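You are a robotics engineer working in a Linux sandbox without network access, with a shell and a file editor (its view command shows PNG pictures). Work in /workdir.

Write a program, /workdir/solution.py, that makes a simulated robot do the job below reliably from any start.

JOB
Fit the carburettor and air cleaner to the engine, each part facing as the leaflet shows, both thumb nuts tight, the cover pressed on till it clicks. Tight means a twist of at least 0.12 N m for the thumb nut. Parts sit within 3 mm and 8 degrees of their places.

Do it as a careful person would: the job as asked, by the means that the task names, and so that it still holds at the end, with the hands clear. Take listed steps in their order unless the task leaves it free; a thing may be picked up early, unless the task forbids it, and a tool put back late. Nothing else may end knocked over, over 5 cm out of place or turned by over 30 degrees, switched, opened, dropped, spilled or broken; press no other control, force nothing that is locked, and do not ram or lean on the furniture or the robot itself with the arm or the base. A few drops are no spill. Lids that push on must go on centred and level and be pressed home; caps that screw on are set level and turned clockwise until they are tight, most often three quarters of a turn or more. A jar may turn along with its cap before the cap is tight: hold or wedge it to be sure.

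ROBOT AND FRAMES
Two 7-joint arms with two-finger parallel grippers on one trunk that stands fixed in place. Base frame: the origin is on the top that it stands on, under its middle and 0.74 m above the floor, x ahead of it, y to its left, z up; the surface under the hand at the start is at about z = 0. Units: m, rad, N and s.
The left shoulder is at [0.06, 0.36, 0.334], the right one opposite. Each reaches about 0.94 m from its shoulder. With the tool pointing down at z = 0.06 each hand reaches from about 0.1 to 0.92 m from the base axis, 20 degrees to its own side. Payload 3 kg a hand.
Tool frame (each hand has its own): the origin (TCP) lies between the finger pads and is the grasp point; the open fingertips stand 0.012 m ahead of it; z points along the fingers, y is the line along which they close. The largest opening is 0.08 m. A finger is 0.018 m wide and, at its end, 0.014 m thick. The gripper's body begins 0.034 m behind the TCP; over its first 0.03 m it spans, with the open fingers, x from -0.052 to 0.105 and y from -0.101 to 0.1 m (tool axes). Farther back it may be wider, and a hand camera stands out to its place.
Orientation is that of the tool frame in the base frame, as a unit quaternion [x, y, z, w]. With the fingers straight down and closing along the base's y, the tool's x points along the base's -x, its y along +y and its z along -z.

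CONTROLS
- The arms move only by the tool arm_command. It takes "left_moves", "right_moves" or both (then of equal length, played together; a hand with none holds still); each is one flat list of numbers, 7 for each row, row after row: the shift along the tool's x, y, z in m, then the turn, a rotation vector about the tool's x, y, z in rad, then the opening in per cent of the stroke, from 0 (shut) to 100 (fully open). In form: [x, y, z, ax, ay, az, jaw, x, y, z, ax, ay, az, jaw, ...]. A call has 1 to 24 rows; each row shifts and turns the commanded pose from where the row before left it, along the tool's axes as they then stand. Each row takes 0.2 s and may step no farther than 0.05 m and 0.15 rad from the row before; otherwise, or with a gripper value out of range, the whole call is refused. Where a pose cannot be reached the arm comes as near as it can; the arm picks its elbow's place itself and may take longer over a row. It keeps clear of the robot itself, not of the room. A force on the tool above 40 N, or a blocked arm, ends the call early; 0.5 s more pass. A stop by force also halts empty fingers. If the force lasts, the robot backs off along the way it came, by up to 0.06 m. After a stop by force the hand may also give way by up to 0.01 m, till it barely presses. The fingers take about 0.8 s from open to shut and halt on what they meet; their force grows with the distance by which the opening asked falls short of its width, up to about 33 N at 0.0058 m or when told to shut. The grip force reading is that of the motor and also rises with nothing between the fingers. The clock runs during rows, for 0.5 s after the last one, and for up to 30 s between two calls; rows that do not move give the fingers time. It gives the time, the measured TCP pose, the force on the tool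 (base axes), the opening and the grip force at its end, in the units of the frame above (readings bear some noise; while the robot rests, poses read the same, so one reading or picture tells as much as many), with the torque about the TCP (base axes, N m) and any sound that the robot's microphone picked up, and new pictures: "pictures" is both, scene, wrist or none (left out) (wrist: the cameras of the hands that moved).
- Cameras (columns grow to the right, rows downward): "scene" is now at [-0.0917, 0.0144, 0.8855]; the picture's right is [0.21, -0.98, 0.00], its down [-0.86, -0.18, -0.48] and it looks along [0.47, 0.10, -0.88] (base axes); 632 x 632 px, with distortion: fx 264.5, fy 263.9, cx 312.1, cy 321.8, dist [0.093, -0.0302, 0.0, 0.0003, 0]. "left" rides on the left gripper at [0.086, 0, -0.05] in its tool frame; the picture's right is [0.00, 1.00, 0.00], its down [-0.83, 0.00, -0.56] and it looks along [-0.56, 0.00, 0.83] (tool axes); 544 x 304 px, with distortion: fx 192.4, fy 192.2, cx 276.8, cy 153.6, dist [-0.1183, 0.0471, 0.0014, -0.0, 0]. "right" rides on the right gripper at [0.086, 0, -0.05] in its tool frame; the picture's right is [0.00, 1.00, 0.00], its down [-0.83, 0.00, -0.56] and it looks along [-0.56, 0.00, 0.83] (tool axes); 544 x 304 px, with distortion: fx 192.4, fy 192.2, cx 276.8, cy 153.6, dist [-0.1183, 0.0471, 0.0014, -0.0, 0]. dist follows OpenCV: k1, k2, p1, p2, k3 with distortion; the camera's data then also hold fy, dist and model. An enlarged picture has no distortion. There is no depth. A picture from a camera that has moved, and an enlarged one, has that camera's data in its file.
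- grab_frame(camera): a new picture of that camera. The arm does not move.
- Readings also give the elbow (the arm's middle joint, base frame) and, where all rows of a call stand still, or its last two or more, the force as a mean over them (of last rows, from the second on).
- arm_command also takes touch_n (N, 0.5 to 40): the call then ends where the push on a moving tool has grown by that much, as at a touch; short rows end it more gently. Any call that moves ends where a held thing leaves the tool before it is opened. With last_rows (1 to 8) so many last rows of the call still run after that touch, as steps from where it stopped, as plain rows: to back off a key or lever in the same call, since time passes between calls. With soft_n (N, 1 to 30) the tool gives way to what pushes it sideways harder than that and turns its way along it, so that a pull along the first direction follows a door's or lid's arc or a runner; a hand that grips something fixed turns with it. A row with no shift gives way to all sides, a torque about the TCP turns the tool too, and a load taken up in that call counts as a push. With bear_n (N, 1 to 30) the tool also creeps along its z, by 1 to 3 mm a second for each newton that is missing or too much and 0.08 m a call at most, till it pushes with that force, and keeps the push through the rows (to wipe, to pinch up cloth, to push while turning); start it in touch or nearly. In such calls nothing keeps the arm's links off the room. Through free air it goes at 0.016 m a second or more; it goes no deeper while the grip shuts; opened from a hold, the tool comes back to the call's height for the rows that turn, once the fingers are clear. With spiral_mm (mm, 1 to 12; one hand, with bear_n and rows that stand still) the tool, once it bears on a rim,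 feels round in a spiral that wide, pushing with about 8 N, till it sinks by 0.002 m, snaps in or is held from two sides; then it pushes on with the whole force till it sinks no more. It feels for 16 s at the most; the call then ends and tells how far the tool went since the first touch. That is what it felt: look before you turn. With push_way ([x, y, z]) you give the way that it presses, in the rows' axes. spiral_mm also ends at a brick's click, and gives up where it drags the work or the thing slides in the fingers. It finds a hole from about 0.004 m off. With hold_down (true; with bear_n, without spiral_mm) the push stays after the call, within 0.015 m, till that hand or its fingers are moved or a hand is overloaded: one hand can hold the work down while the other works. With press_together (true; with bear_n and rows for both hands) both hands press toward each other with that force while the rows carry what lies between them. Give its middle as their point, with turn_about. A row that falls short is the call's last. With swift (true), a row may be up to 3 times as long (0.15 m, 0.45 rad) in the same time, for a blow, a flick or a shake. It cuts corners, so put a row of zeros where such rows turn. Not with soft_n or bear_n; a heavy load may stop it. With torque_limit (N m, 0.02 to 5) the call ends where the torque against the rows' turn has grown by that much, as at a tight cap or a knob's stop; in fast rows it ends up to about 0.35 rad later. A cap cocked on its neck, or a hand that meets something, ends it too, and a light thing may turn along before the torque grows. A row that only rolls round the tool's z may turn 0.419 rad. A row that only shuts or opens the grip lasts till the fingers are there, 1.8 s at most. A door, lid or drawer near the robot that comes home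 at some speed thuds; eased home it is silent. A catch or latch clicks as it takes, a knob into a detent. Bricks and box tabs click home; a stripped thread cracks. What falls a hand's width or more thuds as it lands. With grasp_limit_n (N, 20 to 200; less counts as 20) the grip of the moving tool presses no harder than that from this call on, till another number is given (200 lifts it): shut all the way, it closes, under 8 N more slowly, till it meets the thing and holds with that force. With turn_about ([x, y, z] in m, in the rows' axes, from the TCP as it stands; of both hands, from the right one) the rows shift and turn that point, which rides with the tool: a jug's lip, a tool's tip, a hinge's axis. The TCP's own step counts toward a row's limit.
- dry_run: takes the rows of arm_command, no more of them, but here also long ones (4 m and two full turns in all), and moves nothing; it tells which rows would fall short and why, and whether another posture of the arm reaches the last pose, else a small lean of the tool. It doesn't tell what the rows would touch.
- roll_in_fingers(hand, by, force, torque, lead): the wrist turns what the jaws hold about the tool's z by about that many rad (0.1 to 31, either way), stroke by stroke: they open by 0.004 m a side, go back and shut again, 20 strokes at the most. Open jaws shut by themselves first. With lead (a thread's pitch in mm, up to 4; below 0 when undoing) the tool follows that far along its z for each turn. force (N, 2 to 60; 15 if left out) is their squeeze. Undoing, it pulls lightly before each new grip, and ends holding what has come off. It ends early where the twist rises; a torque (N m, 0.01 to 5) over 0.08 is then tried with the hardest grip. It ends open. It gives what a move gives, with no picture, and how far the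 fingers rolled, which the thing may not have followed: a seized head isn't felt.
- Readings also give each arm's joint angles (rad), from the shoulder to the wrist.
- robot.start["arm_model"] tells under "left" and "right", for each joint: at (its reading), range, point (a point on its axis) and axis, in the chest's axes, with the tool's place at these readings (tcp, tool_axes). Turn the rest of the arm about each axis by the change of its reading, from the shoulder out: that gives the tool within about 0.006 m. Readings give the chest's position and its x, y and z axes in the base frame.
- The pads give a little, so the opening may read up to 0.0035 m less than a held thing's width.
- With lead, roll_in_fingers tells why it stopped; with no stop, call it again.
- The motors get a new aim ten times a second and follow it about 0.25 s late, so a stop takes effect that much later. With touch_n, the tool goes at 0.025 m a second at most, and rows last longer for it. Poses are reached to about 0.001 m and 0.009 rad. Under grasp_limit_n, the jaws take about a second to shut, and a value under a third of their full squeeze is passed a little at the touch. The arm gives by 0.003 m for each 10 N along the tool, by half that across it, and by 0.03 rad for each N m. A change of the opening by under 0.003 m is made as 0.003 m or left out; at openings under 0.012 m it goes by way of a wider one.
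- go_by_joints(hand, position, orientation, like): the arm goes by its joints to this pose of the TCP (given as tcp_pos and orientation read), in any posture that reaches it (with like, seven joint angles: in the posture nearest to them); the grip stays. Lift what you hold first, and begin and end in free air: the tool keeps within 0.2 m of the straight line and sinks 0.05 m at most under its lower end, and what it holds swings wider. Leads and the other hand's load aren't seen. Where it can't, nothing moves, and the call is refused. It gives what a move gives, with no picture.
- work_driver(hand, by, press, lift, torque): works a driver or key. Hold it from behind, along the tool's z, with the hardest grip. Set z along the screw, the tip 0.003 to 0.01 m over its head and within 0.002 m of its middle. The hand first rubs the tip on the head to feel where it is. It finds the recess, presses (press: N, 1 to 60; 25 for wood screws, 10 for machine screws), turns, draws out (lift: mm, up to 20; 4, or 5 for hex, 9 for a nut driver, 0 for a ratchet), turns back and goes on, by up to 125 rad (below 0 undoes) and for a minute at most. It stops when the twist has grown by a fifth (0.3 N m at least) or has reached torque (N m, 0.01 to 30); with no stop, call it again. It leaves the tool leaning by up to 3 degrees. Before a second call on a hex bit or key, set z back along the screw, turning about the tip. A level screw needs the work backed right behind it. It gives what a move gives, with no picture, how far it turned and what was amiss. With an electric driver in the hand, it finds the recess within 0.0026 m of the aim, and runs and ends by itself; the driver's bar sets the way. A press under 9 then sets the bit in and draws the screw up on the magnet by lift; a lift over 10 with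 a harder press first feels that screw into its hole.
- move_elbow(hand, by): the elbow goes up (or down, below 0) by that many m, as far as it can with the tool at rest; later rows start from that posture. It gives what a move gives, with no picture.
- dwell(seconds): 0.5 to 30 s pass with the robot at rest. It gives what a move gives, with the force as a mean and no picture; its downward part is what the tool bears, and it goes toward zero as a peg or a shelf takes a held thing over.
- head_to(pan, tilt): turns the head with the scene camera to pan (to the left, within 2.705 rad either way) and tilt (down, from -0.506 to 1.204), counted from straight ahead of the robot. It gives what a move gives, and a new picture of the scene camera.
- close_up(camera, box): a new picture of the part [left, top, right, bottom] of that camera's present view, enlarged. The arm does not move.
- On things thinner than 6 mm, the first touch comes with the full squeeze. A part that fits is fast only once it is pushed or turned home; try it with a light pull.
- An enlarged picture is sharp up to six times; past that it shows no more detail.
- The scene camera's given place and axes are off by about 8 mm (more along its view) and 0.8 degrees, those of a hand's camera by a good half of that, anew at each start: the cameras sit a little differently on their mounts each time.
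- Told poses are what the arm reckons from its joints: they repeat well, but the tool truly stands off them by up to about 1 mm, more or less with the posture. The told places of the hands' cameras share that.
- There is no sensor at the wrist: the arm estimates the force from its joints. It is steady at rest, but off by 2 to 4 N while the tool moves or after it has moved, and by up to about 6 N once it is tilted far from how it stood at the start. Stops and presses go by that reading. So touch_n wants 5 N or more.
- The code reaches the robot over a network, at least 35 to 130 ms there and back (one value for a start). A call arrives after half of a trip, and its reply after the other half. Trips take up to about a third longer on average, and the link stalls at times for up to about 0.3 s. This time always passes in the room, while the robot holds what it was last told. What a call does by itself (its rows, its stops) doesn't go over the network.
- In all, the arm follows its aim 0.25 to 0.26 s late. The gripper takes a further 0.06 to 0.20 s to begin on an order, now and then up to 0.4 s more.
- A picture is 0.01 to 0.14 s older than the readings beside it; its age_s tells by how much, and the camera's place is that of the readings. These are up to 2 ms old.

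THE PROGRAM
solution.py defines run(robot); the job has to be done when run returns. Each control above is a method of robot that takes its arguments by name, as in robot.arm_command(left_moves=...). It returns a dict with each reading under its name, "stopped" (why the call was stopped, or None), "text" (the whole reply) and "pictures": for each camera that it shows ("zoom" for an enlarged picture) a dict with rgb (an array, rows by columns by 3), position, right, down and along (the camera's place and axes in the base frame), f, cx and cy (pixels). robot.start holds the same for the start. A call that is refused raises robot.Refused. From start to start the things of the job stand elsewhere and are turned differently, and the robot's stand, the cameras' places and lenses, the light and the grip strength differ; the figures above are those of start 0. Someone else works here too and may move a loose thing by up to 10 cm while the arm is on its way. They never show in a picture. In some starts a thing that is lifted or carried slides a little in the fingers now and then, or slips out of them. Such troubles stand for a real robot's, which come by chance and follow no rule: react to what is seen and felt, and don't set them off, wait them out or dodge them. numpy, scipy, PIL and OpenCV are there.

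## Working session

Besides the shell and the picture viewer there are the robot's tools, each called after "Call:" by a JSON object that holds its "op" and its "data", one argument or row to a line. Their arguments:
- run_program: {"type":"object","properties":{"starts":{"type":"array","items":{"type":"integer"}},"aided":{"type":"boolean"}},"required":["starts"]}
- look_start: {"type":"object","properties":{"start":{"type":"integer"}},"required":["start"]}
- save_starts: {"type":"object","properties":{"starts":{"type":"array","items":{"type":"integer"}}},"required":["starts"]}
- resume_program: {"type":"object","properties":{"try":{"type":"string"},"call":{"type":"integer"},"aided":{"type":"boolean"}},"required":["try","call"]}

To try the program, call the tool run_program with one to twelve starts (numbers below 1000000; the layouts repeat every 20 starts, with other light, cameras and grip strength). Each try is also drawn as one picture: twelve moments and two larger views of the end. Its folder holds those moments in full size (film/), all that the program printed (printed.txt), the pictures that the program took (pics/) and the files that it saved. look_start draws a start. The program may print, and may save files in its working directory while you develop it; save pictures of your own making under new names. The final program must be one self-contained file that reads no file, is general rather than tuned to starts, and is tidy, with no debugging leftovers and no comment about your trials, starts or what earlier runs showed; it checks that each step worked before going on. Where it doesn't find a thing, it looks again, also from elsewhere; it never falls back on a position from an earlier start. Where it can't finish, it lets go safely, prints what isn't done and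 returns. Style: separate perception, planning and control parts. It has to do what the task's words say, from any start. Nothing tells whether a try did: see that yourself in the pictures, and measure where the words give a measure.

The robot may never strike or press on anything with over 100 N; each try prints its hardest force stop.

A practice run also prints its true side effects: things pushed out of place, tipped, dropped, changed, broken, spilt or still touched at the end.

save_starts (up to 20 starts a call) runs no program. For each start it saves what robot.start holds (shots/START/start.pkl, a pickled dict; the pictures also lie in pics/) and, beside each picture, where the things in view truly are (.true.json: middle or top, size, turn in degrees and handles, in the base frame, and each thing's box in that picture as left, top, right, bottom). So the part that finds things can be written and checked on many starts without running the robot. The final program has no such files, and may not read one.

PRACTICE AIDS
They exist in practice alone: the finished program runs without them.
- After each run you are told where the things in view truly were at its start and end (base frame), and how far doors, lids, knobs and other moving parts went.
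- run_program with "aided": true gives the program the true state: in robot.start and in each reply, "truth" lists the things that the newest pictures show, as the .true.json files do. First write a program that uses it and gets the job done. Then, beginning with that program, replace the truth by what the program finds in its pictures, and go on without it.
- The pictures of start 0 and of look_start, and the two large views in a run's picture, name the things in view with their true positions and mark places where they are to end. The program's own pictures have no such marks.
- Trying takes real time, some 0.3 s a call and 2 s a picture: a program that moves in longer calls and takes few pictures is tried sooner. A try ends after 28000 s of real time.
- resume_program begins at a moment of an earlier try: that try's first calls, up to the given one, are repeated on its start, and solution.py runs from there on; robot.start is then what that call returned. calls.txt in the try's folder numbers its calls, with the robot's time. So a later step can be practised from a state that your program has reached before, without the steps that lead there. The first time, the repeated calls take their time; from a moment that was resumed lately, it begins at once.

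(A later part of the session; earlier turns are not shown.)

```bash
cd /workdir && cat src/d_planning.py src/e_control.py
```

```text
# =============================================================================
# Planning
# =============================================================================

SIDES = {'left': 1, 'right': -1}
CRUISE = 0.30               # height at which the tool travels
HOVER, NEAR = 0.08, 0.025   # the stops on the way down to a grasp
ENTRY, GATE = 0.006, 0.06   # heights of a held part above what it is put on
# Turns in which a part may be laid down: upright, leaning so little that it falls upright, on its side.
LAYINGS = ((0,), (22, -22), (90, -90), (112, -112))
SIDEWAYS = tuple(sign * pitch for pitch in (48, 62, 76, 90, 135, 158) for sign in (1, -1))


class Chain:
    """The kinematics of one arm."""

    def __init__(self, start, side):
        model = start['arm_model'][side]
        chest = frame(start['chest position'], np.array(start['chest axes']).T)
        axes = np.array(model['axis']) @ chest[:3, :3].T
        self.axes = axes / np.linalg.norm(axes, axis=1, keepdims=True)
        self.points = apply(chest, np.array(model['point']))
        self.rest = np.array(model['at'])
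        self.low, self.high = np.array(model['range']).T
        self.tool = chest @ frame(model['tcp'], np.array(model['tool_axes']).T)
        self.shoulder = self.points[0]
        self.roll_sense = np.sign(self.axes[6] @ self.tool[:3, 2])

    def forward(self, joints):
        """Tool poses and Jacobians for rows of joint angles."""
        pose, points, axes = np.tile(np.eye(4), (len(joints), 1, 1)), [], []
        for point, axis, angles in zip(self.points, self.axes, (joints - self.rest).T):
            points.append(pose[:, :3, :3] @ point + pose[:, :3, 3])
            axes.append(pose[:, :3, :3] @ axis)
            cross = np.zeros((4, 4))
            cross[:3] = np.c_[np.cross(np.eye(3), axis), np.cross(point, axis)]
            angles = angles[:, None, None]
            pose = pose @ (np.eye(4) + np.sin(angles) * cross + (1 - np.cos(angles)) * (cross @ cross))
        pose, points, axes = pose @ self.tool, np.stack(points, 1), np.stack(axes, 1)
        jacobian = np.concatenate([np.cross(axes, pose[:, None, :3, 3] - points), 0.3 * axes], 2)
        return pose, jacobian.transpose(0, 2, 1)

    def solve(self, targets, joints, rounds):
        """Joint angles near the given ones that reach the targets, and the errors that remain."""
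        low, high = self.low + 0.05, self.high - 0.05
        for _ in range(rounds):
            poses, jacobian = self.forward(joints)
            twist = Rotation.from_matrix(targets[:, :3, :3] @ poses[:, :3, :3].transpose(0, 2, 1))
            error = np.c_[targets[:, :3, 3] - poses[:, :3, 3], 0.3 * twist.as_rotvec()]
            for _ in range(2):
                flipped = jacobian.transpose(0, 2, 1)
                step = (flipped @ np.linalg.solve(jacobian @ flipped + 1e-4 * np.eye(6), error[..., None]))[..., 0]
                stuck = ((joints <= low) & (step < 0)) | ((joints >= high) & (step > 0))
                jacobian = jacobian * ~stuck[:, None]
            step *= 0.4 / np.maximum(np.abs(step).max(1, keepdims=True), 0.4)
            joints = np.clip(joints + step, low, high)
        return joints, np.linalg.norm(error, axis=1)

    def strain(self, joints):
        """How awkward postures are: near the joints' stops, or with elbow or wrist turned out."""
        room = np.minimum(joints - self.low, self.high - joints)
        return (np.exp(-room / 0.15).sum(1) + 0.15 * joints[:, 2] ** 2 + 0.15 * joints[:, 4] ** 2
                + 0.03 * (joints[:, 6] - (self.low[6] + self.high[6]) / 2) ** 2)

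    def follow(self, routes, wrists=(0.0,)):
        """For routes of poses (n, stops, 4, 4): the strain of following each, infinite where
        the arm cannot, and its joint angles at the last stop."""
        reach = routes[:, 0, :2, 3] - self.shoulder[:2]
        bearing = np.arctan2(reach[:, 1], reach[:, 0]) * self.axes[0, 2]
        seeds = np.array([(0, 0.1, 0, 2.4, wrist, 0.6 if wrist == 0 else 0, roll)
                          for wrist in wrists for roll in (-2.6, -0.8, 1.0)])
        joints = np.tile(seeds, (len(routes), 1))
        joints[:, 0] = np.repeat(bearing, len(seeds))
        strain = np.zeros(len(joints))
        for k, targets in enumerate(np.repeat(routes, len(seeds), 0).transpose(1, 0, 2, 3)):
            alive = np.isfinite(strain)
            if alive.any():
                joints[alive], error = self.solve(targets[alive], joints[alive], 8 if k else 22)
                strain[alive] = np.where(error < 0.5 * MM,
                                         np.maximum(strain[alive], self.strain(joints[alive])), np.inf)
        best = strain.reshape(len(routes), -1).argmin(1) + np.arange(len(routes)) * len(seeds)
        return strain[best], joints[best]

    def posture(self, pose):
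        strain, joints = self.follow(pose[None, None])
        return joints[0] if np.isfinite(strain[0]) else None


@dataclass(eq=False)
class Part:
    shape: Shape
    pose: np.ndarray = None         # None while it is not known where the part is
    step: Step = None               # set once it is on the engine

    @property
    def body(self):
        return self.shape.solids, self.pose

    @property
    def middle(self):
        return apply(self.pose, self.shape.middle[None])[0]


class Scene:
    """What is known of the bench."""

    def __init__(self):
        self.engine = self.bench = None
        self.parts = [Part(step.shape) for step in LEAFLET]

    def stack(self, without=None):
        return [part for part in self.parts if part.step and part is not without]

    def loose(self, without=None):
        return [part for part in self.parts
                if part.pose is not None and not part.step and part is not without]

    def move_engine(self, engine):
        for part in self.stack():
            part.pose = engine @ inverse(self.engine) @ part.pose
        self.engine = engine

    def top(self, without=None):
        """The height of the engine with what is on it."""
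        return max([self.engine[2, 3] + STUD_HEIGHT * MM]
                   + [part.pose[2, 3] + part.shape.height for part in self.stack(without)])

    def bodies(self, without=None):
        return [(BENCH, self.bench), (RAILS, self.bench), (LECTERN, self.bench @ LECTERN_PLACE),
                (ENGINE_BODY, self.engine), *(part.body for part in self.stack(without) + self.loose(without))]

    def assembly(self, without=None):
        return assembly(tuple(part.step for part in self.stack(without)))

    def seat(self, step):
        """Where the step's part belongs."""
        return self.engine @ step.seat

    def free_spots(self, part):
        """Places on the board with the most room to set the part down."""
        spots = apply(self.bench, np.array([(x, y, 0) for x in np.arange(-340, 341, 40)
                                            for y in np.arange(-80, 81, 40)]) * MM)
        spots[:, 2] = BOARD_Z + 0.02
        room = np.min([clearance(solids, apply(inverse(pose), spots))
                       for solids, pose in self.bodies(part)[1:]], 0)
        spots = spots[np.argsort(-room)[:6]]
        return [shift(x, y, BOARD_Z) @ turn(z=yaw) for x, y, _ in spots
                for yaw in np.arange(4) * np.pi / 2]


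def least_clearance(bodies, points, enough=0.02):
    """The least distance of the points from the bodies, as far as it is under enough."""
    for solids, pose in bodies:
        local = apply(inverse(pose), points)
        for solid in solids:
            low, high, radius, half_x, half_y, at_x, at_y = solid[:7]
            close = local[(local[:, 2] < high + enough) & (np.abs(local[:, 0] - at_x) < half_x + radius + enough)
                          & (np.abs(local[:, 1] - at_y) < half_y + radius + enough)]
            if len(close):
                enough = min(enough, clearance([solid], close).min())
            if enough < 0:
                return enough
    return enough


@dataclass
class Errand:
    """Somewhere to bring a part."""
    goals: Callable         # gives the poses of the part that will do for a hold
    drop: float             # how far above a goal the hand may let go
    pitches: tuple          # of the hand on the part, degrees


@dataclass
class Fetch:
    """A way to pick a part up."""
    side: str
    grip: Grip
    ideal: np.ndarray       # the tool's pose in the part's frame, if nothing is in the way
    hold: np.ndarray        # and raised clear of what is
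    gate: np.ndarray        # where the way down begins
    joints: np.ndarray      # the arm's posture there
    cost: float


@dataclass
class Delivery:
    """A way to bring a held part to a goal."""
    goal: np.ndarray        # the part's pose
    drop: float             # how far above the goal the hand has to let go
    gate: np.ndarray
    joints: np.ndarray
    cost: float


class Planner:
    def __init__(self, start, scene):
        self.scene = scene
        self.chains = {side: Chain(start, side) for side in SIDES}
        self.columns = [([prism(-340, 100, 80)], frame(chain.shoulder)) for chain in self.chains.values()]
        self.plinths = [([prism(-340, 100, 88)], pose) for _, pose in self.columns]

    def to_engine(self, step):
        goals = [self.scene.seat(step) @ twin for twin in twins(step.shape)]
        return Errand(lambda hold: goals, (step.guided - step.level) * MM, step.shape.pitches)

    def to_board(self, part):
        """The errands that lay a part on a free spot, the most useful first."""
        shape, spots = part.shape, self.scene.free_spots(part)

        def goals(angles, hold):
            turns = [turn(*hold[:3, 1] * angle * DEG) for angle in angles]
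            return [spot @ shift(z=-apply(turned, shape.hull)[:, 2].min()) @ turned
                    for spot in spots for turned in turns]

        if not shape.rests:
            return [Errand(partial(goals, LAYINGS[0]), 8 * MM, shape.pitches)]
        return [Errand(partial(goals, angles), 3 * MM, shape.pitches + SIDEWAYS) for angles in LAYINGS]

    def holds(self, part, pitches):
        """Every grip of the part in which the hand comes from above, with its cost."""
        shape = part.shape
        for twin in twins(shape, 12, flipped=True):
            for grip in shape.grips:
                centred = grip.point[1] == 0 and shape.fold != 1
                for angle in [grip.angle] if centred else [grip.angle, grip.angle + 180]:
                    for pitch in pitches:
                        hold = (twin @ frame(np.array(grip.point) * MM)
                                @ pointing_down(angle * DEG, pitch * DEG) @ shift(z=grip.bite * MM - FINGERTIP))
                        tool = part.pose @ hold
                        lean = 180 - tilt(tool) / DEG
                        if lean < 53 and abs(tool[2, 1]) < 0.6:
                            slant = abs(pitch) if abs(pitch) < 45 else lean
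                            yield grip, hold, grip.cost + (slant / 40) ** 2 + slant / 100 + abs(tool[2, 1])

    def clear_hold(self, part, grip, ideal):
        """The hold, raised as little as keeps the open hand off everything, and its cost; or None."""
        others, points = self.scene.bodies(part) + self.columns, hand_points(grip.opening)
        for lift in np.arange(0, 1 if grip.bottoms else grip.bite - 0.5, 1.5) * MM:
            grasp = shift(z=lift) @ part.pose @ ideal
            room = least_clearance(others, apply(grasp, points), 8 * MM)
            if room > 0.8 * MM and least_clearance([part.body], apply(grasp, points), MM) > 0.4 * MM:
                return inverse(part.pose) @ grasp, 60 * (8 * MM - room) + 100 * lift
        return None

    def way_up(self, side, grasp):
        """The poses from a grasp up to the height of travel, away from the arms' columns."""
        hover = grasp @ shift(z=-HOVER)
        spot = hover[:2, 3]
        for other, chain in self.chains.items():
            reach = spot - chain.shoulder[:2]
            spot = chain.shoulder[:2] + reach * max(1, (0.33 if other == side else 0.28) / np.linalg.norm(reach))
        gate = frame((*spot, max(CRUISE, hover[2, 3])), grasp[:3, :3])
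        return [grasp, grasp @ shift(z=-NEAR), hover, between(hover, gate, 0.33), between(hover, gate, 0.67), gate]

    def fetches(self, part, pitches):
        """The ways to pick the part up, the best first."""
        others = self.scene.bodies(part) + self.columns
        clear = [(grip, ideal, found[0], cost + found[1]) for grip, ideal, cost in self.holds(part, pitches)
                 if (found := self.clear_hold(part, grip, ideal))]
        for wrists in ((0.0,), (2.5, -2.5)) if clear else ():
            fetches = []
            for side, chain in self.chains.items():
                routes = np.array([self.way_up(side, part.pose @ hold) for _, _, hold, _ in clear])
                far = abs(part.pose[1, 3] - chain.shoulder[1])
                for (*way, cost), route, strain, joints in zip(clear, routes, *chain.follow(routes, wrists)):
                    if np.isfinite(strain):
                        fetches.append((Fetch(side, *way, route[-1], joints, cost + strain + 2.5 * far), route))
            for fetch, route in sorted(fetches, key=lambda entry: entry[0].cost):
                points = hand_points(fetch.grip.opening)
                if all(least_clearance(others, apply(pose, points), margin) >= margin
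                       for pose, margin in zip(route[1:], np.array([2, 10, 15, 15, 15]) * MM)):
                    yield fetch

    def lookout(self, part, hold, goal):
        """A pose above the goal from which the camera sees past the held part to what is there."""
        tool = shift(z=self.scene.top(part) + GATE - goal[2, 3]) @ goal @ hold
        eye = (tool @ CAMERA_MOUNT)[:3, 3]
        back = np.r_[tool[:2, 0] / np.linalg.norm(tool[:2, 0]), 0]
        sight = apply(tool @ inverse(hold), part.shape.hull) - eye
        shadow = eye + sight * ((self.scene.top(part) - eye[2]) / np.minimum(sight[:, 2:], -0.02))
        overlap = ((shadow - goal[:3, 3]) @ back).max() + max(part.shape.radius, ENGINE.radius)
        return frame(-back * np.clip(overlap, 0, 0.1)) @ tool

    def delivery(self, side, part, grip, hold, errand):
        """The best way to run the errand with the part held like this; or None."""
        flip = right_way_up(part.shape, hold)
        goals = [goal @ flip for goal in errand.goals(flip @ hold) if tilt(goal @ flip @ hold) > 120 * DEG]
        if not goals:
            return None
        bodies = self.scene.bodies(part) + self.columns
        tools = [goal @ hold for goal in goals]
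        gates = [self.lookout(part, hold, goal) for goal in goals]
        strains, joints = self.chains[side].follow(np.array(
            [(tool, between(tool, gate, 0.5), gate) for tool, gate in zip(tools, gates)]))
        points = np.vstack([hand_points(grip.width * MM)[::2], hand_points(grip.release)])
        best = None
        for k in np.argsort(strains):
            if strains[k] >= (best.cost if best else np.inf):
                break
            drop = 0.0
            while drop <= errand.drop:
                room = least_clearance(bodies, apply(shift(z=drop) @ tools[k], points), MM)
                if room >= 0.7 * MM:
                    break
                drop += max(MM - room, MM)
            cost = strains[k] + 15 * drop
            if drop <= errand.drop and (best is None or cost < best.cost):
                best = Delivery(goals[k], drop, gates[k], joints[k], cost)
        return best

    def transfers(self, part, errand):
        """The fetches after which the errand can be run, good ones first."""
        found = []
        for fetch in self.fetches(part, errand.pitches):
            while found and (len(found) > 3 or found[0][0] <= fetch.cost):
                yield found.pop(0)[1]
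            delivery = self.delivery(fetch.side, part, fetch.grip, fetch.hold, errand)
            if delivery:
                found.append((fetch.cost + delivery.cost, fetch))
                found.sort(key=lambda entry: entry[0])
        yield from (fetch for _, fetch in found)

    def push(self, side, part):
        """The way to set the shut fingers on a seated part, with the tool's pose as its goal; or None."""
        grip = replace(part.shape.grips[0], width=0, margin=0)
        hold = shift(y=grip.point[1] * MM) @ pointing_down() @ shift(z=-FINGERTIP)
        way = self.delivery(side, Part(part.shape), grip, hold, replace(self.to_engine(part.step), drop=0.07))
        return way and replace(way, goal=shift(z=way.drop) @ way.goal @ hold)

    def viewpoint(self, side, target, distance, yaw=0.0, pitch=0.35, angle=25 * DEG):
        """A tool pose whose camera sees the target at this distance and angle from the fingers.

        The yaw counts from the direction in which the arm reaches out.
        """
        reach = target[:2] - self.chains[side].shoulder[:2]
        turned = pointing_down(np.arctan2(reach[1], reach[0]) + yaw, pitch)
        sight = CAMERA_MOUNT[:3, 3] + distance * np.array([-np.sin(angle), 0, np.cos(angle)])
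        return frame(target - turned[:3, :3] @ sight) @ turned


# =============================================================================
# Control
# =============================================================================

ROW_TIME, ROWS_PER_CALL = 0.2, 24
ROW_TURN, ROW_ROLL = 0.13, 0.415            # rad in a row, and in a row that only rolls
FAST, STEADY, SLOW, CREEP = 0.2, 0.1, 0.025, 0.012      # m/s
TOUCH, NUDGE, PRESS = 7.0, 11.0, 38.0                   # N


class Setback(Exception):
    """Something did not go as planned; the step may be tried again."""


class Hand:
    """One arm with its gripper and its camera."""

    def __init__(self, robot, side):
        self.robot, self.side = robot, side
        self.lens = robot.start['pictures'][side]
        self.mount = CAMERA_MOUNT
        self.jaws = STROKE
        self.clicked = False
        self.note(robot.start)

    def note(self, reply, aim=None):
        """Takes in a reply. Rows go on from the aim, about which the measured pose scatters."""
        self.pose = frame(reply[self.side + '_tcp_pos'],
                          Rotation.from_quat(reply[self.side + '_orientation']).as_matrix())
        self.opening = reply[self.side + '_gripper_width']
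        self.joints = np.array(reply[self.side + '_joint angles'])
        self.stopped = reply['stopped']
        self.clicked |= any(line.startswith('heard') and ('snap' in line or 'click' in line)
                            for line in reply['text'].splitlines())
        self.aim = self.pose if aim is None or self.stopped else aim

    def play(self, rows, **options):
        """Plays rows of shift, turn and opening. Returns whether all of them ran."""
        for first in range(0, len(rows), ROWS_PER_CALL):
            call, aim = np.array(rows[first:first + ROWS_PER_CALL], float), self.aim
            for row in call:
                aim = aim @ shift(*row[:3]) @ turn(*row[3:6])
            call[:, 6] *= 100 / STROKE
            self.note(self.robot.arm_command(**{self.side + '_moves': call.ravel().tolist()}, **options), aim)
            if self.stopped:
                return False
        return True

    def rows(self, stops, speed):
        """Rows along straight lines through the stops."""
        rows, here = [], self.aim
        for stop in stops:
            step = step_between(here, stop)
            count = max(np.linalg.norm(step[:3]) / (speed * ROW_TIME), np.linalg.norm(step[3:]) / ROW_TURN)
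            count = int(np.ceil(count - 1e-6))
            for _ in range(count):
                axes = here[:3, :3].T
                rows.append([*(axes @ step[:3] / count), *(axes @ step[3:] / count), self.jaws])
                here = nudged(here, step / count)
        return rows

    def arrive(self, target):
        if not is_near(self.pose, target, 4 * MM, 2 * DEG):
            self.aim = self.pose
            raise Setback('the arm fell short')
        self.aim = between(self.aim, self.pose, 0.25)

    def glide(self, *stops, speed=STEADY):
        if not self.play(self.rows(stops, speed)):
            raise Setback(f'a move was stopped ({self.stopped})')
        self.arrive(stops[-1])

    def feel(self, target, force=TOUCH, speed=SLOW):
        """Moves slowly toward the target till the tool touches something."""
        self.play(self.rows([target], speed), touch_n=force)

    def can_follow(self, stops):
        rows = np.array(self.rows(stops, FAST)[:ROWS_PER_CALL])
        rows[:, 6] *= 100 / STROKE
        reply = self.robot.dry_run(**{self.side + '_moves': rows.ravel().tolist()})
        return 'every row is in reach' in reply['text']

    def travel(self, target, joints):
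        """Goes by the joints through free air. Returns whether the robot would."""
        for like in (joints, self.joints):
            try:
                reply = self.robot.go_by_joints(
                    hand=self.side, position=target[:3, 3].tolist(), like=like.tolist(),
                    orientation=Rotation.from_matrix(target[:3, :3]).as_quat().tolist())
            except self.robot.Refused:
                continue
            self.note(reply, target)
            self.arrive(target)
            return True
        return False

    def open(self, opening):
        self.jaws = min(opening, STROKE)
        self.rest()

    def rest(self):
        self.play([[0] * 6 + [self.jaws]] * 2)

    def shut(self, force):
        self.jaws = 0.0
        self.play([[0] * 7] * 2, grasp_limit_n=force)

    def roll_rows(self, angle, opening):
        count = int(np.ceil(abs(angle) / ROW_ROLL))
        return [[0] * 5 + [angle / count, opening]] * count

    def roll(self, angle):
        if not self.play(self.roll_rows(angle, self.jaws)):
            raise Setback('the fingers met something as they turned')

    def stroke(self, angle, push):
        """Grips hard, leans on what it holds and turns it; then lets go and winds back."""
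        opening = self.jaws
        rows = [[0] * 7, [0, 0, push, 0, 0, 0, 0], *self.roll_rows(angle, 0),
                [0] * 6 + [opening], [0, 0, -push, 0, 0, 0, opening], *self.roll_rows(-angle, opening)]
        if not self.play(rows, grasp_limit_n=200):
            raise Setback('a stroke was stopped')

    def look(self, points=None, margin=0.0):
        """A view that takes in the points and a margin round them; without points, all there is."""
        size = np.array(self.lens['rgb'].shape[1::-1])
        low, high = np.zeros(2), size
        if points is not None:
            local = apply(inverse(self.pose @ self.mount), np.atleast_2d(points))
            local[:, 2] = np.maximum(local[:, 2], 0.03)
            corners = np.vstack([local + (x * margin, y * margin, 0) for x in (-1, 1) for y in (-1, 1)])
            corners[:, :2] = np.clip(corners[:, :2] / corners[:, 2:], -1.6, 1.6) * corners[:, 2:]
            matrix = np.array([[self.lens['f'], 0, self.lens['cx']], [0, self.lens['f'], self.lens['cy']], [0, 0, 1]])
            pixels = cv2.projectPoints(corners, np.zeros(3), np.zeros(3), matrix, np.array(self.lens['dist']))[0][:, 0]
            half = np.clip(np.ptp(pixels, axis=0) / 2, size / 12, size / 2)
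            middle = np.clip((pixels.min(0) + pixels.max(0)) / 2, half, size - half)
            low, high = middle - half, middle + half
        reply = self.robot.close_up(camera=self.side, box=[int(edge) for edge in (*low, *high)])
        return View(reply['pictures']['zoom'], self.pose, self.opening, self.mount)
```

```bash
cd /workdir && cat src/f_job.py
```

```text
# =============================================================================
# The job
# =============================================================================

ATTEMPTS = 10
STROKE_TURN, STROKES = 10 * ROW_ROLL, 18
# Where else to try a part that lands on a rim: along the camera's line of sight, then across it.
PROBES = np.array([(0, 0), (-1.3, 0), (1.3, 0), (0, -1.3), (0, 1.3), (-2.6, 0), (2.6, 0)]) * MM


class GiveUp(Exception):
    """The job cannot be finished."""


def is_sure(sighting):
    return sighting.support > 0.6 and sighting.merit > 0.75


@dataclass
class Load:
    """The part in the working hand."""
    part: Part
    grip: Grip
    hold: np.ndarray        # the tool's pose in the part's frame
    tries: int = 0          # how often it has been offered to the engine


class Job:
    def __init__(self, robot):
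        self.scene = Scene()
        self.planner = Planner(robot.start, self.scene)
        self.hands = {side: Hand(robot, side) for side in SIDES}
        self.hand = None            # the one at work
        self.way_out = []           # poses that lead it back up to free air
        self.load = None
        self.calibrated, self.parked, self.done = set(), set(), []

    def run(self):
        self.find_engine()
        self.calibrate()
        self.scene.bench = self.scene.engine
        for step in LEAFLET:
            self.fit(step)
            self.done.append(step)

    def stand_down(self):
        """Puts down what is in the hand and lifts the hand clear."""
        try:
            if self.load:
                self.recover()
            if self.load:
                self.set_down()
            self.withdraw()
        except (Setback, GiveUp) as why:
            print(f'Could not clear the hand: {why}.')

    # ---- getting about ------------------------------------------------------

    def withdraw(self):
        way = [pose for pose in self.way_out if pose[2, 3] > self.hand.pose[2, 3]]
        for stops, speed in ((way[:1], STEADY), (way[1:], FAST)):
            if stops:
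                self.hand.glide(*stops, speed=speed)
        self.way_out = []

    def go(self, hand, pose):
        joints = self.planner.chains[hand.side].posture(pose)
        return joints is not None and hand.travel(pose, joints)

    def park(self, side):
        if side not in self.parked:
            self.go(self.hands[side], shift(0.3, 0.66 * SIDES[side], 0.38) @ pointing_down(0.9 * SIDES[side]))
            self.parked.add(side)

    def take_turn(self, side):
        """Puts one hand to work, with the other out of its way."""
        self.withdraw()
        self.park(next(other for other in SIDES if other != side))
        self.parked.discard(side)
        self.hand = self.hands[side]
        if side not in self.calibrated and self.scene.engine is not None:
            self.calibrate()
        return self.hand

    # ---- looking ------------------------------------------------------------

    def overview(self, side, x, y):
        """The whole picture of a hand's camera from high over a place on the bench, or None."""
        hand = self.take_turn(side)
        return hand.look() if self.go(hand, shift(x, y, 0.42) @ pointing_down(0, 0.35)) else None

    def look_at(self, shape, pose, margin):
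        return self.hand.look(apply(pose, shape.hull), margin)

    def screens(self):
        """What may hide the engine from the camera, apart from the fingers."""
        return [(self.load.part.shape.solids, self.hand.pose @ inverse(self.load.hold))] if self.load else []

    def find_engine(self):
        scene, shape = self.scene, self.scene.assembly()
        for side, y in (('right', -0.1), ('left', 0.1), ('right', -0.3), ('left', 0.3)):
            view = self.overview(side, 0.365, y)
            for spot in colour_spots(view, 'blue', 0.11, 0.02)[:2] if view else ():
                spot[2] = FLANGE_Z
                if not self.go(self.hand, self.planner.viewpoint(side, spot, 0.34)):
                    continue
                sighting = identify(shape, self.hand.look(spot, 0.07 + shape.radius), spot, 0.07)
                if is_sure(sighting):
                    scene.move_engine(face_engine(self.hand.look(spot, 0.18), levelled(sighting.pose, FLANGE_Z)))
                    return
        raise GiveUp('the engine is not to be seen')

    def calibrate(self):
        """Finds how the camera sits on the hand, from views of the flange from several sides."""
        hand, engine, shape = self.hand, self.scene.engine, self.scene.assembly()
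        target = engine[:3, 3] + (0, 0, STUD_HEIGHT * MM / 2)
        views, flanges = [], []
        for distance, yaw, pitch, angle in ((0.34, 0, 0.35, 12), (0.21, -75, 0, 38), (0.22, 0, -0.1, 32),
                                            (0.21, 105, 0, 38), (0.24, 20, 0.3, 52), (0.26, -40, 0.1, 30),
                                            (0.26, 60, 0.1, 30)):
            if len(views) == 5:
                break
            if self.go(hand, self.planner.viewpoint(hand.side, target, distance, yaw * DEG, pitch, angle * DEG)):
                view = self.look_at(shape, engine, 0.025)
                sighting = match(shape, view, [engine @ turn(z=a) for a in (-0.06, 0, 0.06)], 0.03, UPRIGHT)
                if is_sure(sighting):
                    views.append(view)
                    flanges.append(sighting.pose)
        if len(views) < 3:
            raise GiveUp(f'the {hand.side} camera does not make out the flange')
        hand.mount, flange = find_mount(shape, views, flanges)
        self.scene.move_engine(nearest_twin(ENGINE, levelled(flange, FLANGE_Z), engine))
        self.calibrated.add(hand.side)

    def search(self):
        """Looks over the bench, from one place after another, till all parts are found."""
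        middle = self.scene.bench[1, 3]
        for x, y in ((0.365, -0.24), (0.365, 0.24), (0.33, 0.05), (0.33, -0.05), (0.33, 0.42), (0.33, -0.42),
                     (0.45, -0.15), (0.45, 0.15)):
            missing = [part for part in self.scene.parts if part.pose is None]
            if not missing:
                return
            view = self.overview('left' if y > 0 else 'right', x, middle + y)
            for part in sorted(missing, key=lambda part: -part.shape.radius) if view else ():
                self.seek(part, view)

    def seek(self, part, overview):
        """Zooms in on the patches of the part's colour till one of them is the part."""
        shape, scene = part.shape, self.scene
        taken = scene.bodies()[2:] + self.planner.plinths
        spots = [spot for spot in colour_spots(overview, shape.colours[0][0], 0.9 * shape.radius + 2 * MM,
                                               BOARD_Z + max(shape.height / 2, 8 * MM))
                 if abs(spot[1] - overview.camera[1, 3]) < 0.33 and least_clearance(taken, spot[None]) > 3 * MM]
        for spot in spots[:3]:
            slack = 0.008 + shape.radius / 2
            view = self.hand.look(spot, shape.radius + slack)
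            sighting = identify(shape, view, spot, slack)
            middle = apply(sighting.pose, shape.middle[None])
            if is_sure(sighting) and all(np.linalg.norm(other.middle - middle) > shape.radius
                                         for other in scene.loose() if other.shape is shape):
                part.pose = lift_onto_bench(shape, view, sighting.pose, scene.bench)
                return

    def sight_engine(self):
        """Measures again where the engine stands."""
        shape, engine = self.scene.assembly(), self.scene.engine
        sighting = match(shape, self.look_at(shape, engine, 0.008), [engine], 0.008, STANDING, self.screens())
        if sighting.support < 0.6:
            self.set_down()
            self.find_engine()
            raise Setback('the engine was not where it had been')
        trust = 0.4 if is_near(sighting.pose, engine, 1.5 * MM, 2 * DEG) else 1.0
        self.scene.move_engine(levelled(between(engine, sighting.pose, trust), FLANGE_Z))

    def sight_load(self):
        """Measures how the part sits in the fingers."""
        load, shape = self.load, self.load.part.shape
        pose = self.hand.pose @ inverse(load.hold)
        view = self.look_at(shape, pose, 0.008)
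        swung = [self.hand.pose @ turn(y=angle * DEG) @ inverse(load.hold) for angle in (0, -8, 8, -18, 18, -32, 32)]
        sighting = match(shape, view, swung[:1], 0.004)
        if sighting.support < 0.8:
            sighting = better(sighting, match(shape, view, swung, 0.012), 0.1)
        if not is_sure(sighting):
            load.tries += 1
            raise Setback('it is not in the fingers as it should be')
        seen = nearest_twin(shape, sighting.pose, pose)
        if is_near(seen, pose, 1.2 * MM, 2.5 * DEG):
            seen = refine(shape, [view], pose, CLAMPED).pose
        load.hold = inverse(seen) @ self.hand.pose

    def sight_seated(self, part):
        """The pose of a part on the engine, or None if it is not seen there."""
        shape, seat = part.shape, self.scene.seat(part.step)
        screens = [(self.scene.assembly(part).solids, self.scene.engine)]
        guesses = [shift(z=rise * MM) @ seat for rise in (0, 6, 12, 20, 30, 40, 50)]
        for yaw in (None, -50, 50):
            if yaw is None or self.go(self.hand, self.planner.viewpoint(
                    self.hand.side, part.middle, 0.17 + shape.radius, yaw * DEG, 0, 40 * DEG)):
                view = self.hand.look(apply(np.array(guesses)[[0, 2]], shape.hull).reshape(-1, 3), 0.008)
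                sighting = better(*(refine(shape, [view], guess, SLIDING, screens) for guess in guesses[:2]), 0.03)
                if sighting.support < 0.8:
                    sighting = better(sighting, match(shape, view, guesses, 0.004, SLIDING, screens), 0.03)
                if is_sure(sighting) and sighting.colour > 0.15:
                    return sighting.pose
        return None

    # ---- the steps ----------------------------------------------------------

    def fit(self, step):
        for attempt in range(ATTEMPTS):
            try:
                if attempt:
                    self.recover()
                return self.attempt(step)
            except Setback as setback:
                print(f'{step.shape.name}: {setback}')
        raise GiveUp(f'the {step.shape.name} would not go on')

    def attempt(self, step):
        if not self.load:
            self.search()
        spare = [part for part in self.scene.parts if part.shape is step.shape and part.step in (None, step)]
        part = self.load.part if self.load else min(spare, key=lambda part: (not part.step, part.pose is None))
        if not part.step:
            if not self.load:
                self.fetch(part, step)
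            self.insert(step)
        pose = self.sight_seated(part)
        if pose is None:
            part.step = part.pose = None
            raise Setback('it is not on the engine')
        if step.shape is NUT:
            self.tighten(part, pose)
        elif not is_near(pose, self.scene.seat(step), 2.5 * MM, 6 * DEG) or not self.has_caught(part):
            self.push_home(part)

    def has_caught(self, part):
        return part.shape is not COVER or self.hand.clicked

    def recover(self):
        """Finds out whether the part is still in the hand, and lifts the hand clear."""
        if self.load:
            self.hand.rest()
            if not self.is_gripping(self.load.grip):
                self.load.part.pose, self.load = None, None
        if not self.load and self.hand.jaws == 0:
            self.hand.open(self.hand.opening + 8 * MM)
        self.withdraw()

    def fetch(self, part, step):
        """Picks the part up for the engine. Where it lies too awkwardly for that, lays it out afresh."""
        if part.pose is None:
            raise GiveUp(f'the {part.shape.name} is not to be found')
        if self.take(part, self.planner.to_engine(step)):
            return
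        taken = any(self.take(part, errand) for errand in self.planner.to_board(part))
        if taken:
            self.set_down()
        self.inspect(part)
        raise Setback('it had to be laid out afresh' if taken else 'there is no way to take hold of it')

    def take(self, part, errand):
        """Picks the part up in a way that suits the errand. Returns whether there is one."""
        for fetch in self.planner.transfers(part, errand):
            if self.approach(part, fetch):
                self.pick(part, fetch)
                return True
        return False

    def inspect(self, part):
        """Takes a close look at a loose part."""
        hand = self.take_turn('left' if part.pose[1, 3] > self.scene.bench[1, 3] else 'right')
        pose, part.pose = part.pose, None
        for pitch in (0.1, 0.35, 0.6):
            if self.go(hand, self.planner.viewpoint(hand.side, pose[:3, 3], 0.33, 0, pitch)):
                sighting = track(part.shape, self.look_at(part.shape, pose, 0.02), pose, 0.015)
                part.pose = sighting.pose if is_sure(sighting) else None
                return

    def approach(self, part, fetch):
        """Takes the hand to the top of the way down. Returns whether the arm can go all of it."""
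        hand = self.take_turn(fetch.side)
        grasp = part.pose @ fetch.hold
        return hand.travel(fetch.gate, fetch.joints) and hand.can_follow([grasp @ shift(z=-HOVER), grasp])

    def pick(self, part, fetch):
        hand, shape, grip, planned, views = self.hand, part.shape, fetch.grip, part.pose, []
        hand.jaws, hand.clicked = grip.opening, False
        for back, move in ((HOVER, partial(hand.glide, speed=FAST)), (NEAR, partial(self.descend, force=NUDGE))):
            self.way_out.insert(0, hand.aim)
            move(part.pose @ fetch.hold @ shift(z=-back))
            views.append(self.look_at(shape, part.pose, 0.015))
            sighting = track(shape, views[-1], part.pose, 0.012)
            if not is_sure(sighting):
                part.pose = None
                raise Setback('it is no longer where it was')
            if len(views) > 1 and is_near(sighting.pose, part.pose, 3 * MM, 8 * DEG):
                sighting = settle(shape, views, refine(shape, views, sighting.pose))
            part.pose = nearest_twin(shape, sighting.pose, planned)
            clear = self.planner.clear_hold(part, grip, fetch.ideal)
            if not clear or not is_near(part.pose, planned, 0.015, 12 * DEG):
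                raise Setback('it lies otherwise than it seemed')
        grasp = part.pose @ clear[0]
        hand.glide(grasp @ shift(z=-0.8 * NEAR), speed=SLOW)
        self.descend(grasp, beyond=5 * MM * grip.bottoms)
        # The fingers centre the part between them.
        hold = inverse(part.pose) @ hand.pose @ shift(y=(inverse(hand.pose) @ grasp)[1, 3])
        hand.shut(shape.squeeze)
        if not self.is_gripping(grip):
            raise Setback('the fingers did not close on it')
        self.load = Load(part, grip, hold)
        self.withdraw()

    def descend(self, target, force=TOUCH, beyond=0.0):
        """Feels the empty hand down to the target. A touch on the way puts the loose parts in doubt."""
        self.hand.feel(target @ shift(z=beyond), force)
        if (inverse(target) @ self.hand.pose)[2, 3] < -2.5 * MM:
            for part in self.scene.loose():
                part.pose = None
            raise Setback('the fingers touched something on the way down')

    def is_gripping(self, grip):
        return max(grip.width - 5, 1) < self.hand.opening / MM < grip.width + 2.5

    def deliver(self, errand):
        """Takes the load to the top of the way down to its goal. Returns that way, or None."""
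        hand, load = self.hand, self.load
        delivery = self.planner.delivery(hand.side, load.part, load.grip, load.hold, errand)
        if delivery and hand.travel(delivery.gate, delivery.joints) and hand.can_follow(
                [shift(z=delivery.drop) @ delivery.goal @ load.hold]):
            return delivery
        return None

    def set_down(self):
        """Puts the load on a free spot of the board."""
        hand, load = self.hand, self.load
        self.withdraw()
        delivery = next(filter(None, map(self.deliver, self.planner.to_board(load.part))), None)
        if not delivery:
            raise GiveUp(f'there is no room to put the {load.part.shape.name} down')
        tool = shift(z=delivery.drop) @ delivery.goal @ load.hold
        self.way_out = [tool @ shift(z=-HOVER), delivery.gate]
        hand.glide(shift(z=HOVER) @ tool, shift(z=NEAR) @ tool)
        hand.feel(shift(z=-3 * MM) @ tool)
        hand.open(load.grip.release)
        load.part.pose, self.load = delivery.goal, None
        self.withdraw()

    def insert(self, step):
        hand, scene, load = self.hand, self.scene, self.load
        part = load.part
        delivery = load.tries < 2 and self.deliver(self.planner.to_engine(step))
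        if not delivery:
            self.set_down()
            raise Setback('it needs a fresh grip')
        self.sight_load()
        self.sight_engine()
        goal = nearest_twin(part.shape, scene.seat(step), delivery.goal)
        entry = shift(z=scene.top() + ENTRY - goal[2, 3]) @ goal
        self.way_out = [shift(z=rise) @ entry @ load.hold for rise in (0.03, GATE)]
        hand.glide(self.way_out[0], shift(z=0.004) @ entry @ load.hold)
        load.tries += 1
        if not self.lower(step, goal, entry[2, 3], delivery.drop):
            raise Setback('it does not find its place')
        if part.shape is COVER:
            hand.feel(shift(z=-0.025) @ hand.aim, PRESS, CREEP)
        hand.open(load.grip.release)
        self.load, part.step, part.pose = None, step, scene.seat(step)
        self.withdraw()

    def lower(self, step, goal, height, drop):
        """Lowers the load from a height, a little aside after each miss. Returns whether it went on."""
        hand, load, shape = self.hand, self.load, step.shape
        guided = FLANGE_Z + step.guided * MM
        for probe in PROBES:
            self.sight_load()
            aside = frame(turn(z=heading(hand.pose))[:3, :2] @ probe) @ goal
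            above = shift(z=height - goal[2, 3]) @ aside @ load.hold
            hand.glide(above, speed=SLOW)
            bottom = goal[2, 3] + drop - (0 if drop else 3 * MM)
            for level, speed in ((max(height - 0.014, bottom), CREEP), (bottom, SLOW)):
                hand.feel(shift(z=level - height) @ above, NUDGE, speed)
                if hand.stopped:
                    break
            level = (hand.pose @ inverse(load.hold) @ frame(shape.middle))[2, 3] - shape.height / 2
            if not hand.stopped or level < guided or not self.is_gripping(load.grip):
                return True
            height = min(height, level + ENTRY)
            hand.glide(shift(z=height - level) @ hand.aim, speed=SLOW)
        return False

    def push_home(self, part):
        """Pushes a part on the engine down with the shut fingers, and feels whether it is seated."""
        hand, way = self.hand, self.planner.push(self.hand.side, part)
        if not way or not hand.travel(way.gate, way.joints):
            raise Setback('it is out of reach for a push')
        hand.open(0.0)
        above = shift(z=way.gate[2, 3] - way.goal[2, 3]) @ way.goal
        self.way_out = [above]
        hand.glide(above)
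        hand.feel(shift(z=-0.02) @ way.goal, PRESS if part.shape is COVER else NUDGE)
        if hand.pose[2, 3] > way.goal[2, 3] + 1 * MM or not self.has_caught(part):
            raise Setback('it will not go home')
        self.withdraw()

    def tighten(self, part, nut):
        hand, chain = self.hand, self.planner.chains[self.hand.side]
        seat = self.scene.seat(part.step)
        reach = seat[:2, 3] - chain.shoulder[:2]
        tool = frame(seat[:3, 3] + (0, 0, NUT.height + 2 * MM)) @ pointing_down(np.arctan2(reach[1], reach[0]))
        gate = shift(z=0.07) @ tool
        if not self.go(hand, gate):
            raise Setback('the nut is out of reach')
        hand.jaws = NUT.grips[0].release + 2 * MM
        self.way_out = [gate]
        hand.glide(shift(z=0.025) @ tool)
        nut = match(NUT, self.look_at(NUT, nut, 0.008), [levelled(nut, nut[2, 3])], 0.003, LEVEL).pose
        tool[:2, 3] = (nut[:2, 3] + seat[:2, 3]) / 2
        hand.glide(shift(z=0.022) @ tool, speed=SLOW)
        self.descend(tool)
        middle = (chain.low[6] + chain.high[6]) / 2
        hand.roll((middle - hand.joints[6]) * chain.roll_sense - STROKE_TURN / 2)
        heights = []
        for _ in range(STROKES):
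            hand.stroke(STROKE_TURN, 1.0 * MM)
            nut = refine(NUT, [self.look_at(NUT, nut, 0.008)], nut, SCREWING).pose
            heights.append(nut[2, 3] - seat[2, 3])
            if len(heights) > 2 and heights[-3] - heights[-1] < 0.6 * MM and heights[-1] < 2 * MM:
                return self.withdraw()
        raise Setback('it does not run down')


def run(robot):
    job = Job(robot)
    try:
        job.run()
    except (GiveUp, Setback, robot.Refused) as why:
        job.stand_down()
        left = ', '.join(step.shape.name for step in LEAFLET[len(job.done):])
        print(f'Stopped: {why}. Not fitted: {left}.')
    else:
        print('The carburettor and the air cleaner are fitted.')
```

```bash
cd /workdir && cat dev/harness.py; cat dev/build.sh dev/ev.sh dev/lg.sh; cat dev/vw.py dev/off.py dev/sub.py; ls dev; ls runs | tail -30
```

```text
# ---------------- development harness (not part of the final program) ----------------
import pickle, time, traceback, os, sys
np.set_printoptions(precision=1, suppress=True, linewidth=220)
START = int(os.getcwd().rsplit('start', 1)[-1]) if 'start' in os.getcwd() else -1
VIEWS, STATE = [], {'t': 0.0, 'truth': None, 'job': None}
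NAMES = {'gasket': 'intake gasket', 'carburettor': 'new carburettor', 'filter element': 'pleated element', 'engine': 'short engine'}
def log(*a):
    with open('log.txt', 'a') as f: print('%6.1f' % STATE['t'], *a, file=f)
def extra(r):
    skip = ('time_s', 'left_', 'right_', 'chest', 'head', 'left joints', 'right joints', 'truth')
    return ' | '.join(l for l in r['text'].split('\n') if l and not l.startswith(skip))[:400]
class Spy:
    def __init__(s, robot): s.r, s.start, s.Refused, s.n = robot, robot.start, robot.Refused, 0
    def __getattr__(s, name):
        def call(**k):
            s.n += 1
            try: r = getattr(s.r, name)(**k)
            except s.Refused as e:
                log('#%d' % s.n, name, 'REFUSED', e); raise
            STATE['t'] = r.get('time_s', STATE['t'])
            if name == 'close_up': STATE['truth'] = r.get('truth'); return r
            if name == 'dry_run':
                if 'every row is in reach' not in r['text']: log('#%d' % s.n, 'DRY', r['text'][:500].replace('\n', ' | '))
                return r
            if s.n == 1: log(sorted(r))
            side = k.get('hand') or ('left' if 'left_moves' in k else 'right')
            o = {a: b for a, b in k.items() if a not in ('left_moves', 'right_moves', 'hand', 'position', 'orientation', 'like')}
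            log('#%d' % s.n, side[0], name[:3], len(k.get(side + '_moves', [])) // 7, o or '', 'p', np.array(r[side + '_tcp_pos']) * 1000, 'F', np.array(r[side + '_force']),
                'w %.1f g %.0f' % (r[side + '_gripper_width'] * 1000, r[side + '_grip_force']), 'q', np.array(r[side + '_joint angles']), extra(r))
            return r
        return call
_look = Hand.look
def look(self, *a, **k):
    v = _look(self, *a, **k); v.index = len(VIEWS); v.truth = STATE['truth']
    VIEWS.append(dict(jpg=cv2.imencode('.png', v.rgb, [cv2.IMWRITE_PNG_COMPRESSION, 1])[1], f=v.focal, cx=v.centre[0], cy=v.centre[1], tool=self.pose, width=self.opening, mount=self.mount,
                      side=self.side, tag=sys._getframe(2 if sys._getframe(1).f_code.co_name == 'look_at' else 1).f_code.co_name, truth=v.truth, t=STATE['t'], fits=[]))
    return v
Hand.look = look
DEPTH = [0]
def spy_fit(fn):
    def call(shape, views, *a, **k):
        DEPTH[0] += 1
        try: s = fn(shape, views, *a, **k)
        finally: DEPTH[0] -= 1
        if DEPTH[0] == 0:
            v = views[-1] if isinstance(views, list) else views
            c = apply(s.pose, shape.middle[None])[0]; msg = ''
            ts = [t for t in v.truth or [] if t['name'] == NAMES.get(shape.name, shape.name)]
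            if ts:
                t = min(ts, key=lambda t: np.linalg.norm(c - t['centre'])); tc = np.array(t['centre'])
                if shape.name == 'engine': tc += (0, -0.005, 0.008)
                if shape is BAFFLE: tc[2] -= 0.0112
                if shape is CARBURETTOR: tc -= s.pose[:3, :3] @ np.array([-0.002, -0.0075, 0])
                msg = 'ERR %s true tilt %s yaw %s' % ((c - tc) * 1000, t['tilt'], t['yaw'])
            log('   v%d' % v.index, sys._getframe(1).f_code.co_name, fn.__name__, shape.name, 'sup %.2f col %.2f' % (s.support, s.colour), c * 1000, 'tilt %.1f yaw %.1f' % (tilt(s.pose) / DEG, heading(s.pose) / DEG), msg)
            screens = k.get('screens', next((x for x in a if isinstance(x, list) and x and isinstance(x[0], tuple)), ()))
            VIEWS[v.index]['fits'].append((shape.name if shape.name != 'engine' else len(STATE['job'].scene.stack()), s.pose, s.support, s.colour, screens))
        return s
    return call
match, identify, track, settle, refine = map(spy_fit, (match, identify, track, settle, refine))
_find_mount = find_mount
def find_mount(shape, views, flanges):
    DEPTH[0] += 1
    r = _find_mount(shape, views, flanges); sup = [refine(shape, [v], r[1], PINNED / 100).support for v in views]
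    DEPTH[0] -= 1
    log('MOUNT', step_between(CAMERA_MOUNT, r[0]) * 1000, 'flange', r[1][:3, 3] * 1000, 'yaw %.2f' % (heading(r[1]) / DEG), 'support%', np.array(sup) * 100)
    return r
_approach = Job.approach
def approach(self, part, fetch):
    log('PLAN', part.shape.name, fetch.side, 'angle', fetch.grip.angle, 'relpitch %.0f tilt %.0f cost %.2f' % (180 - tilt(fetch.hold) / DEG, 180 - tilt(part.pose @ fetch.hold) / DEG, fetch.cost), fetch.joints)
    return _approach(self, part, fetch)
Job.approach = approach
_init = Job.__init__
def init(self, robot): _init(self, robot); STATE['job'] = self
Job.__init__ = init
_fit = Job.fit
def fit(self, step):
    log('=====', step.shape.name, 'cpu %.1f' % time.process_time(), 'real %.0f' % (time.time() - T0))
    try: return _fit(self, step)
    finally: pickle.dump(VIEWS, open('views.pkl', 'wb'))
Job.fit = fit
_print = print
def print(*a, **k):
    if 'file' not in k: log('PRINT', *a)
    _print(*a, **k)
T0 = time.time()
_run = run
def run(robot):
    try: _run(Spy(robot))
    except Exception:
        log(traceback.format_exc()); _print(traceback.format_exc()[-300:])
    log('END cpu %.1f' % time.process_time(), 'real %.0f' % (time.time() - T0))
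    pickle.dump(VIEWS, open('views.pkl', 'wb'))
#!/bin/bash
# build.sh final | build.sh [extra files]
cd /workdir
if [ "$1" = final ]; then cat src/[a-f]_*.py > solution.py; else cat src/[a-f]_*.py dev/harness.py "$@" > solution.py; fi
python3 -c "import ast;ast.parse(open('/workdir/solution.py').read())" && wc -l solution.py
#!/bin/bash
# ev.sh RUN t0 t1 : events only
sed 's/ q \[[^]]*\]//; s/  */ /g; s/\[ /[/g; s/stopped in row/STOP/; s/the force on the tool changed by as much as was asked.*/touch/; s/; the commanded pose.*//; s/true tilt/T/' /workdir/runs/$1/log.txt | awk -v a=${2:-0} -v b=${3:-9999} '($1+0>=a && $1+0<=b)' | grep -E "${G:-PLAN|PRINT|STOP|stopped|heard|REFUSED|DRY|=====| v[0-9]+ }" | grep -v -E "${X:-pick refine|genexpr}" | cut -c1-${W:-170}
#!/bin/bash
# lg.sh RUN_START [from] [to]  compact log between sim times
sed 's/ q \[[^]]*\]//; s/  */ /g; s/stopped in row/STOP row/; s/the force on the tool changed by as much as was asked.*/touch/; s/true tilt.*//' /workdir/runs/$1/log.txt | awk -v a=${2:-0} -v b=${3:-9999} '($1+0>=a && $1+0<=b) || $1+0==0' | cut -c1-${W:-200}
# vw.py RUN cols idx... : views with their fitted models
exec(open('/workdir/dev/off.py').read())
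BY={s.name:s for s in SH.values()}
STEPS=list(LEAFLET)
def load(run):
    STEPS[:]=[s for s in LEAFLET if s.shape is not NUT or '= thumb nut' in open(f'/workdir/runs/{run}/log.txt').read()]
    V=pickle.load(open(f'/workdir/runs/{run}/views.pkl','rb'))
    for d in V: d['rgb']=cv2.imdecode(d['jpg'],1)
    return V
def view(d): return View(d,d['tool'],d['width'],d['mount'])
def panel(d,t,size=400,plain=False):
    v=view(d)
    if d['fits'] and not plain:
        name,pose,sup,col,scr=d['fits'][-1]; im,_=overlay(v,BY[name] if name in BY else assembly(tuple(STEPS[:name])),pose,2,scr); t+=' %s %.2f %.2f'%(name,sup,col)
    else: im=cv2.resize(v.rgb,None,fx=2,fy=2,interpolation=cv2.INTER_CUBIC)
    out=cv2.resize(im,(size,size*9//16),interpolation=cv2.INTER_AREA)
    return label(out,t+' '+d['tag'])
if __name__=='__main__':
    cols=int(sys.argv[1]); ims=[]
    for a in sys.argv[2:]:
        if '_' in a: V=load(a); run=a.split('start')[1]
        else: ims.append(panel(V[int(a.rstrip('p'))],f'{run}/{a}',min(1600//cols,800),a.endswith('p')))
    tile(ims,cols)
import pickle,sys,time,glob
exec(''.join(open(f'/workdir/src/{n}.py').read() for n in('a_geometry','b_catalogue','c_perception','d_planning')))
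np.set_printoptions(precision=2,suppress=True,linewidth=170)
SH={'intake gasket':GASKET,'insulator block':INSULATOR,'baffle plate':BAFFLE,'new carburettor':CARBURETTOR,'filter base':BASE,'thumb nut':NUT,'pleated element':ELEMENT,'pre-filter sleeve':SLEEVE,'filter cover':COVER,'short engine':ENGINE}
def mk(z,mount=None): return View(z,frame(z['p'],z['R']),z['width'],CAMERA_MOUNT if mount is None else mount)
def overlay(view,shape,pose,up=2,screens=()):
    im=cv2.resize(view.rgb,None,fx=up,fy=up,interpolation=cv2.INTER_CUBIC)
    e=visible_edges(shape,pose,view,screens); px,n=project_edges(view,inverse(view.camera)@pose,e)
    pixel=view.pixel_size(pose[:3,3]); off,f=nearest_edges(view,px,n,max(0.7e-3/pixel,1.5)); g=max(1,.35e-3/pixel)
    for p,o,k in zip(px,off,f): cv2.circle(im,tuple(np.round(((p+.5)*up-.5)*16).astype(int)),20,(0,255,255) if k and abs(o)<1.3*g else (255,0,255),-1,cv2.LINE_AA,4)
    return im,(px+.5)*up
def crop(im,px,size=300,pad=0.12):
    lo,hi=px.min(0),px.max(0); c=(lo+hi)/2; h=max(hi-lo)*(.5+pad); s=size/2/h
    return cv2.warpAffine(im,np.array([[s,0,size/2-s*c[0]],[0,s,size/2-s*c[1]]]),(size,size),flags=cv2.INTER_AREA)
def tile(ims,cols,name='pics/a.png'):
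    ims=list(ims)
    while len(ims)%cols: ims.append(ims[0]*0)
    cv2.imwrite('/workdir/'+name,np.vstack([np.hstack(ims[k:k+cols]) for k in range(0,len(ims),cols)])[...,::-1])
def label(im,t):
    im=im.copy(); cv2.putText(im,t,(3,13),0,0.45,(0,0,0),3); cv2.putText(im,t,(3,13),0,0.45,(255,255,255),1); return im
def sub(f,a,b):
    p=f'/workdir/src/{f}.py' if '/' not in f else f; s=open(p).read(); assert s.count(a)==1,(f,a,s.count(a)); open(p,'w').write(s.replace(a,b))
def cut(f,a,b,new):
    p=f'/workdir/src/{f}.py'; s=open(p).read(); i=s.index(a); j=s.index(b,i); open(p,'w').write(s[:i]+new+s[j:])
build.sh
cal.pkl
cal5.pkl
cal6.pkl
cal6r.pkl
carb.pkl
carve.py
dimfit.py
e1.py
e2.py
e3.py
e4.py
ev.sh
harness.py
kin0.py
kin1.py
layouts.pkl
layouts.py
lg.sh
lib0.py
m1.py
m2.py
m3.py
m4.py
m5.py
meas.py
off.py
sh.py
sub.py
t1.py
t10.py
t11.py
t12.py
t13.py
t14.py
t2.py
t3.py
t4.py
t5.py
t6.py
t7.py
t8.py
t9.py
vw.py
x1.py
x2.py
x3.py
015_start28
015_start29
015_start30
015_start31
016_start19
016_start6
017_start40
017_start41
017_start42
017_start44
017_start48
017_start49
017_start50
017_start53
017_start54
017_start55
017_start58
017_start59
018_start60
018_start61
018_start62
018_start64
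018_start66
018_start68
018_start69
018_start70
018_start71
018_start73
018_start74
018_start78
```

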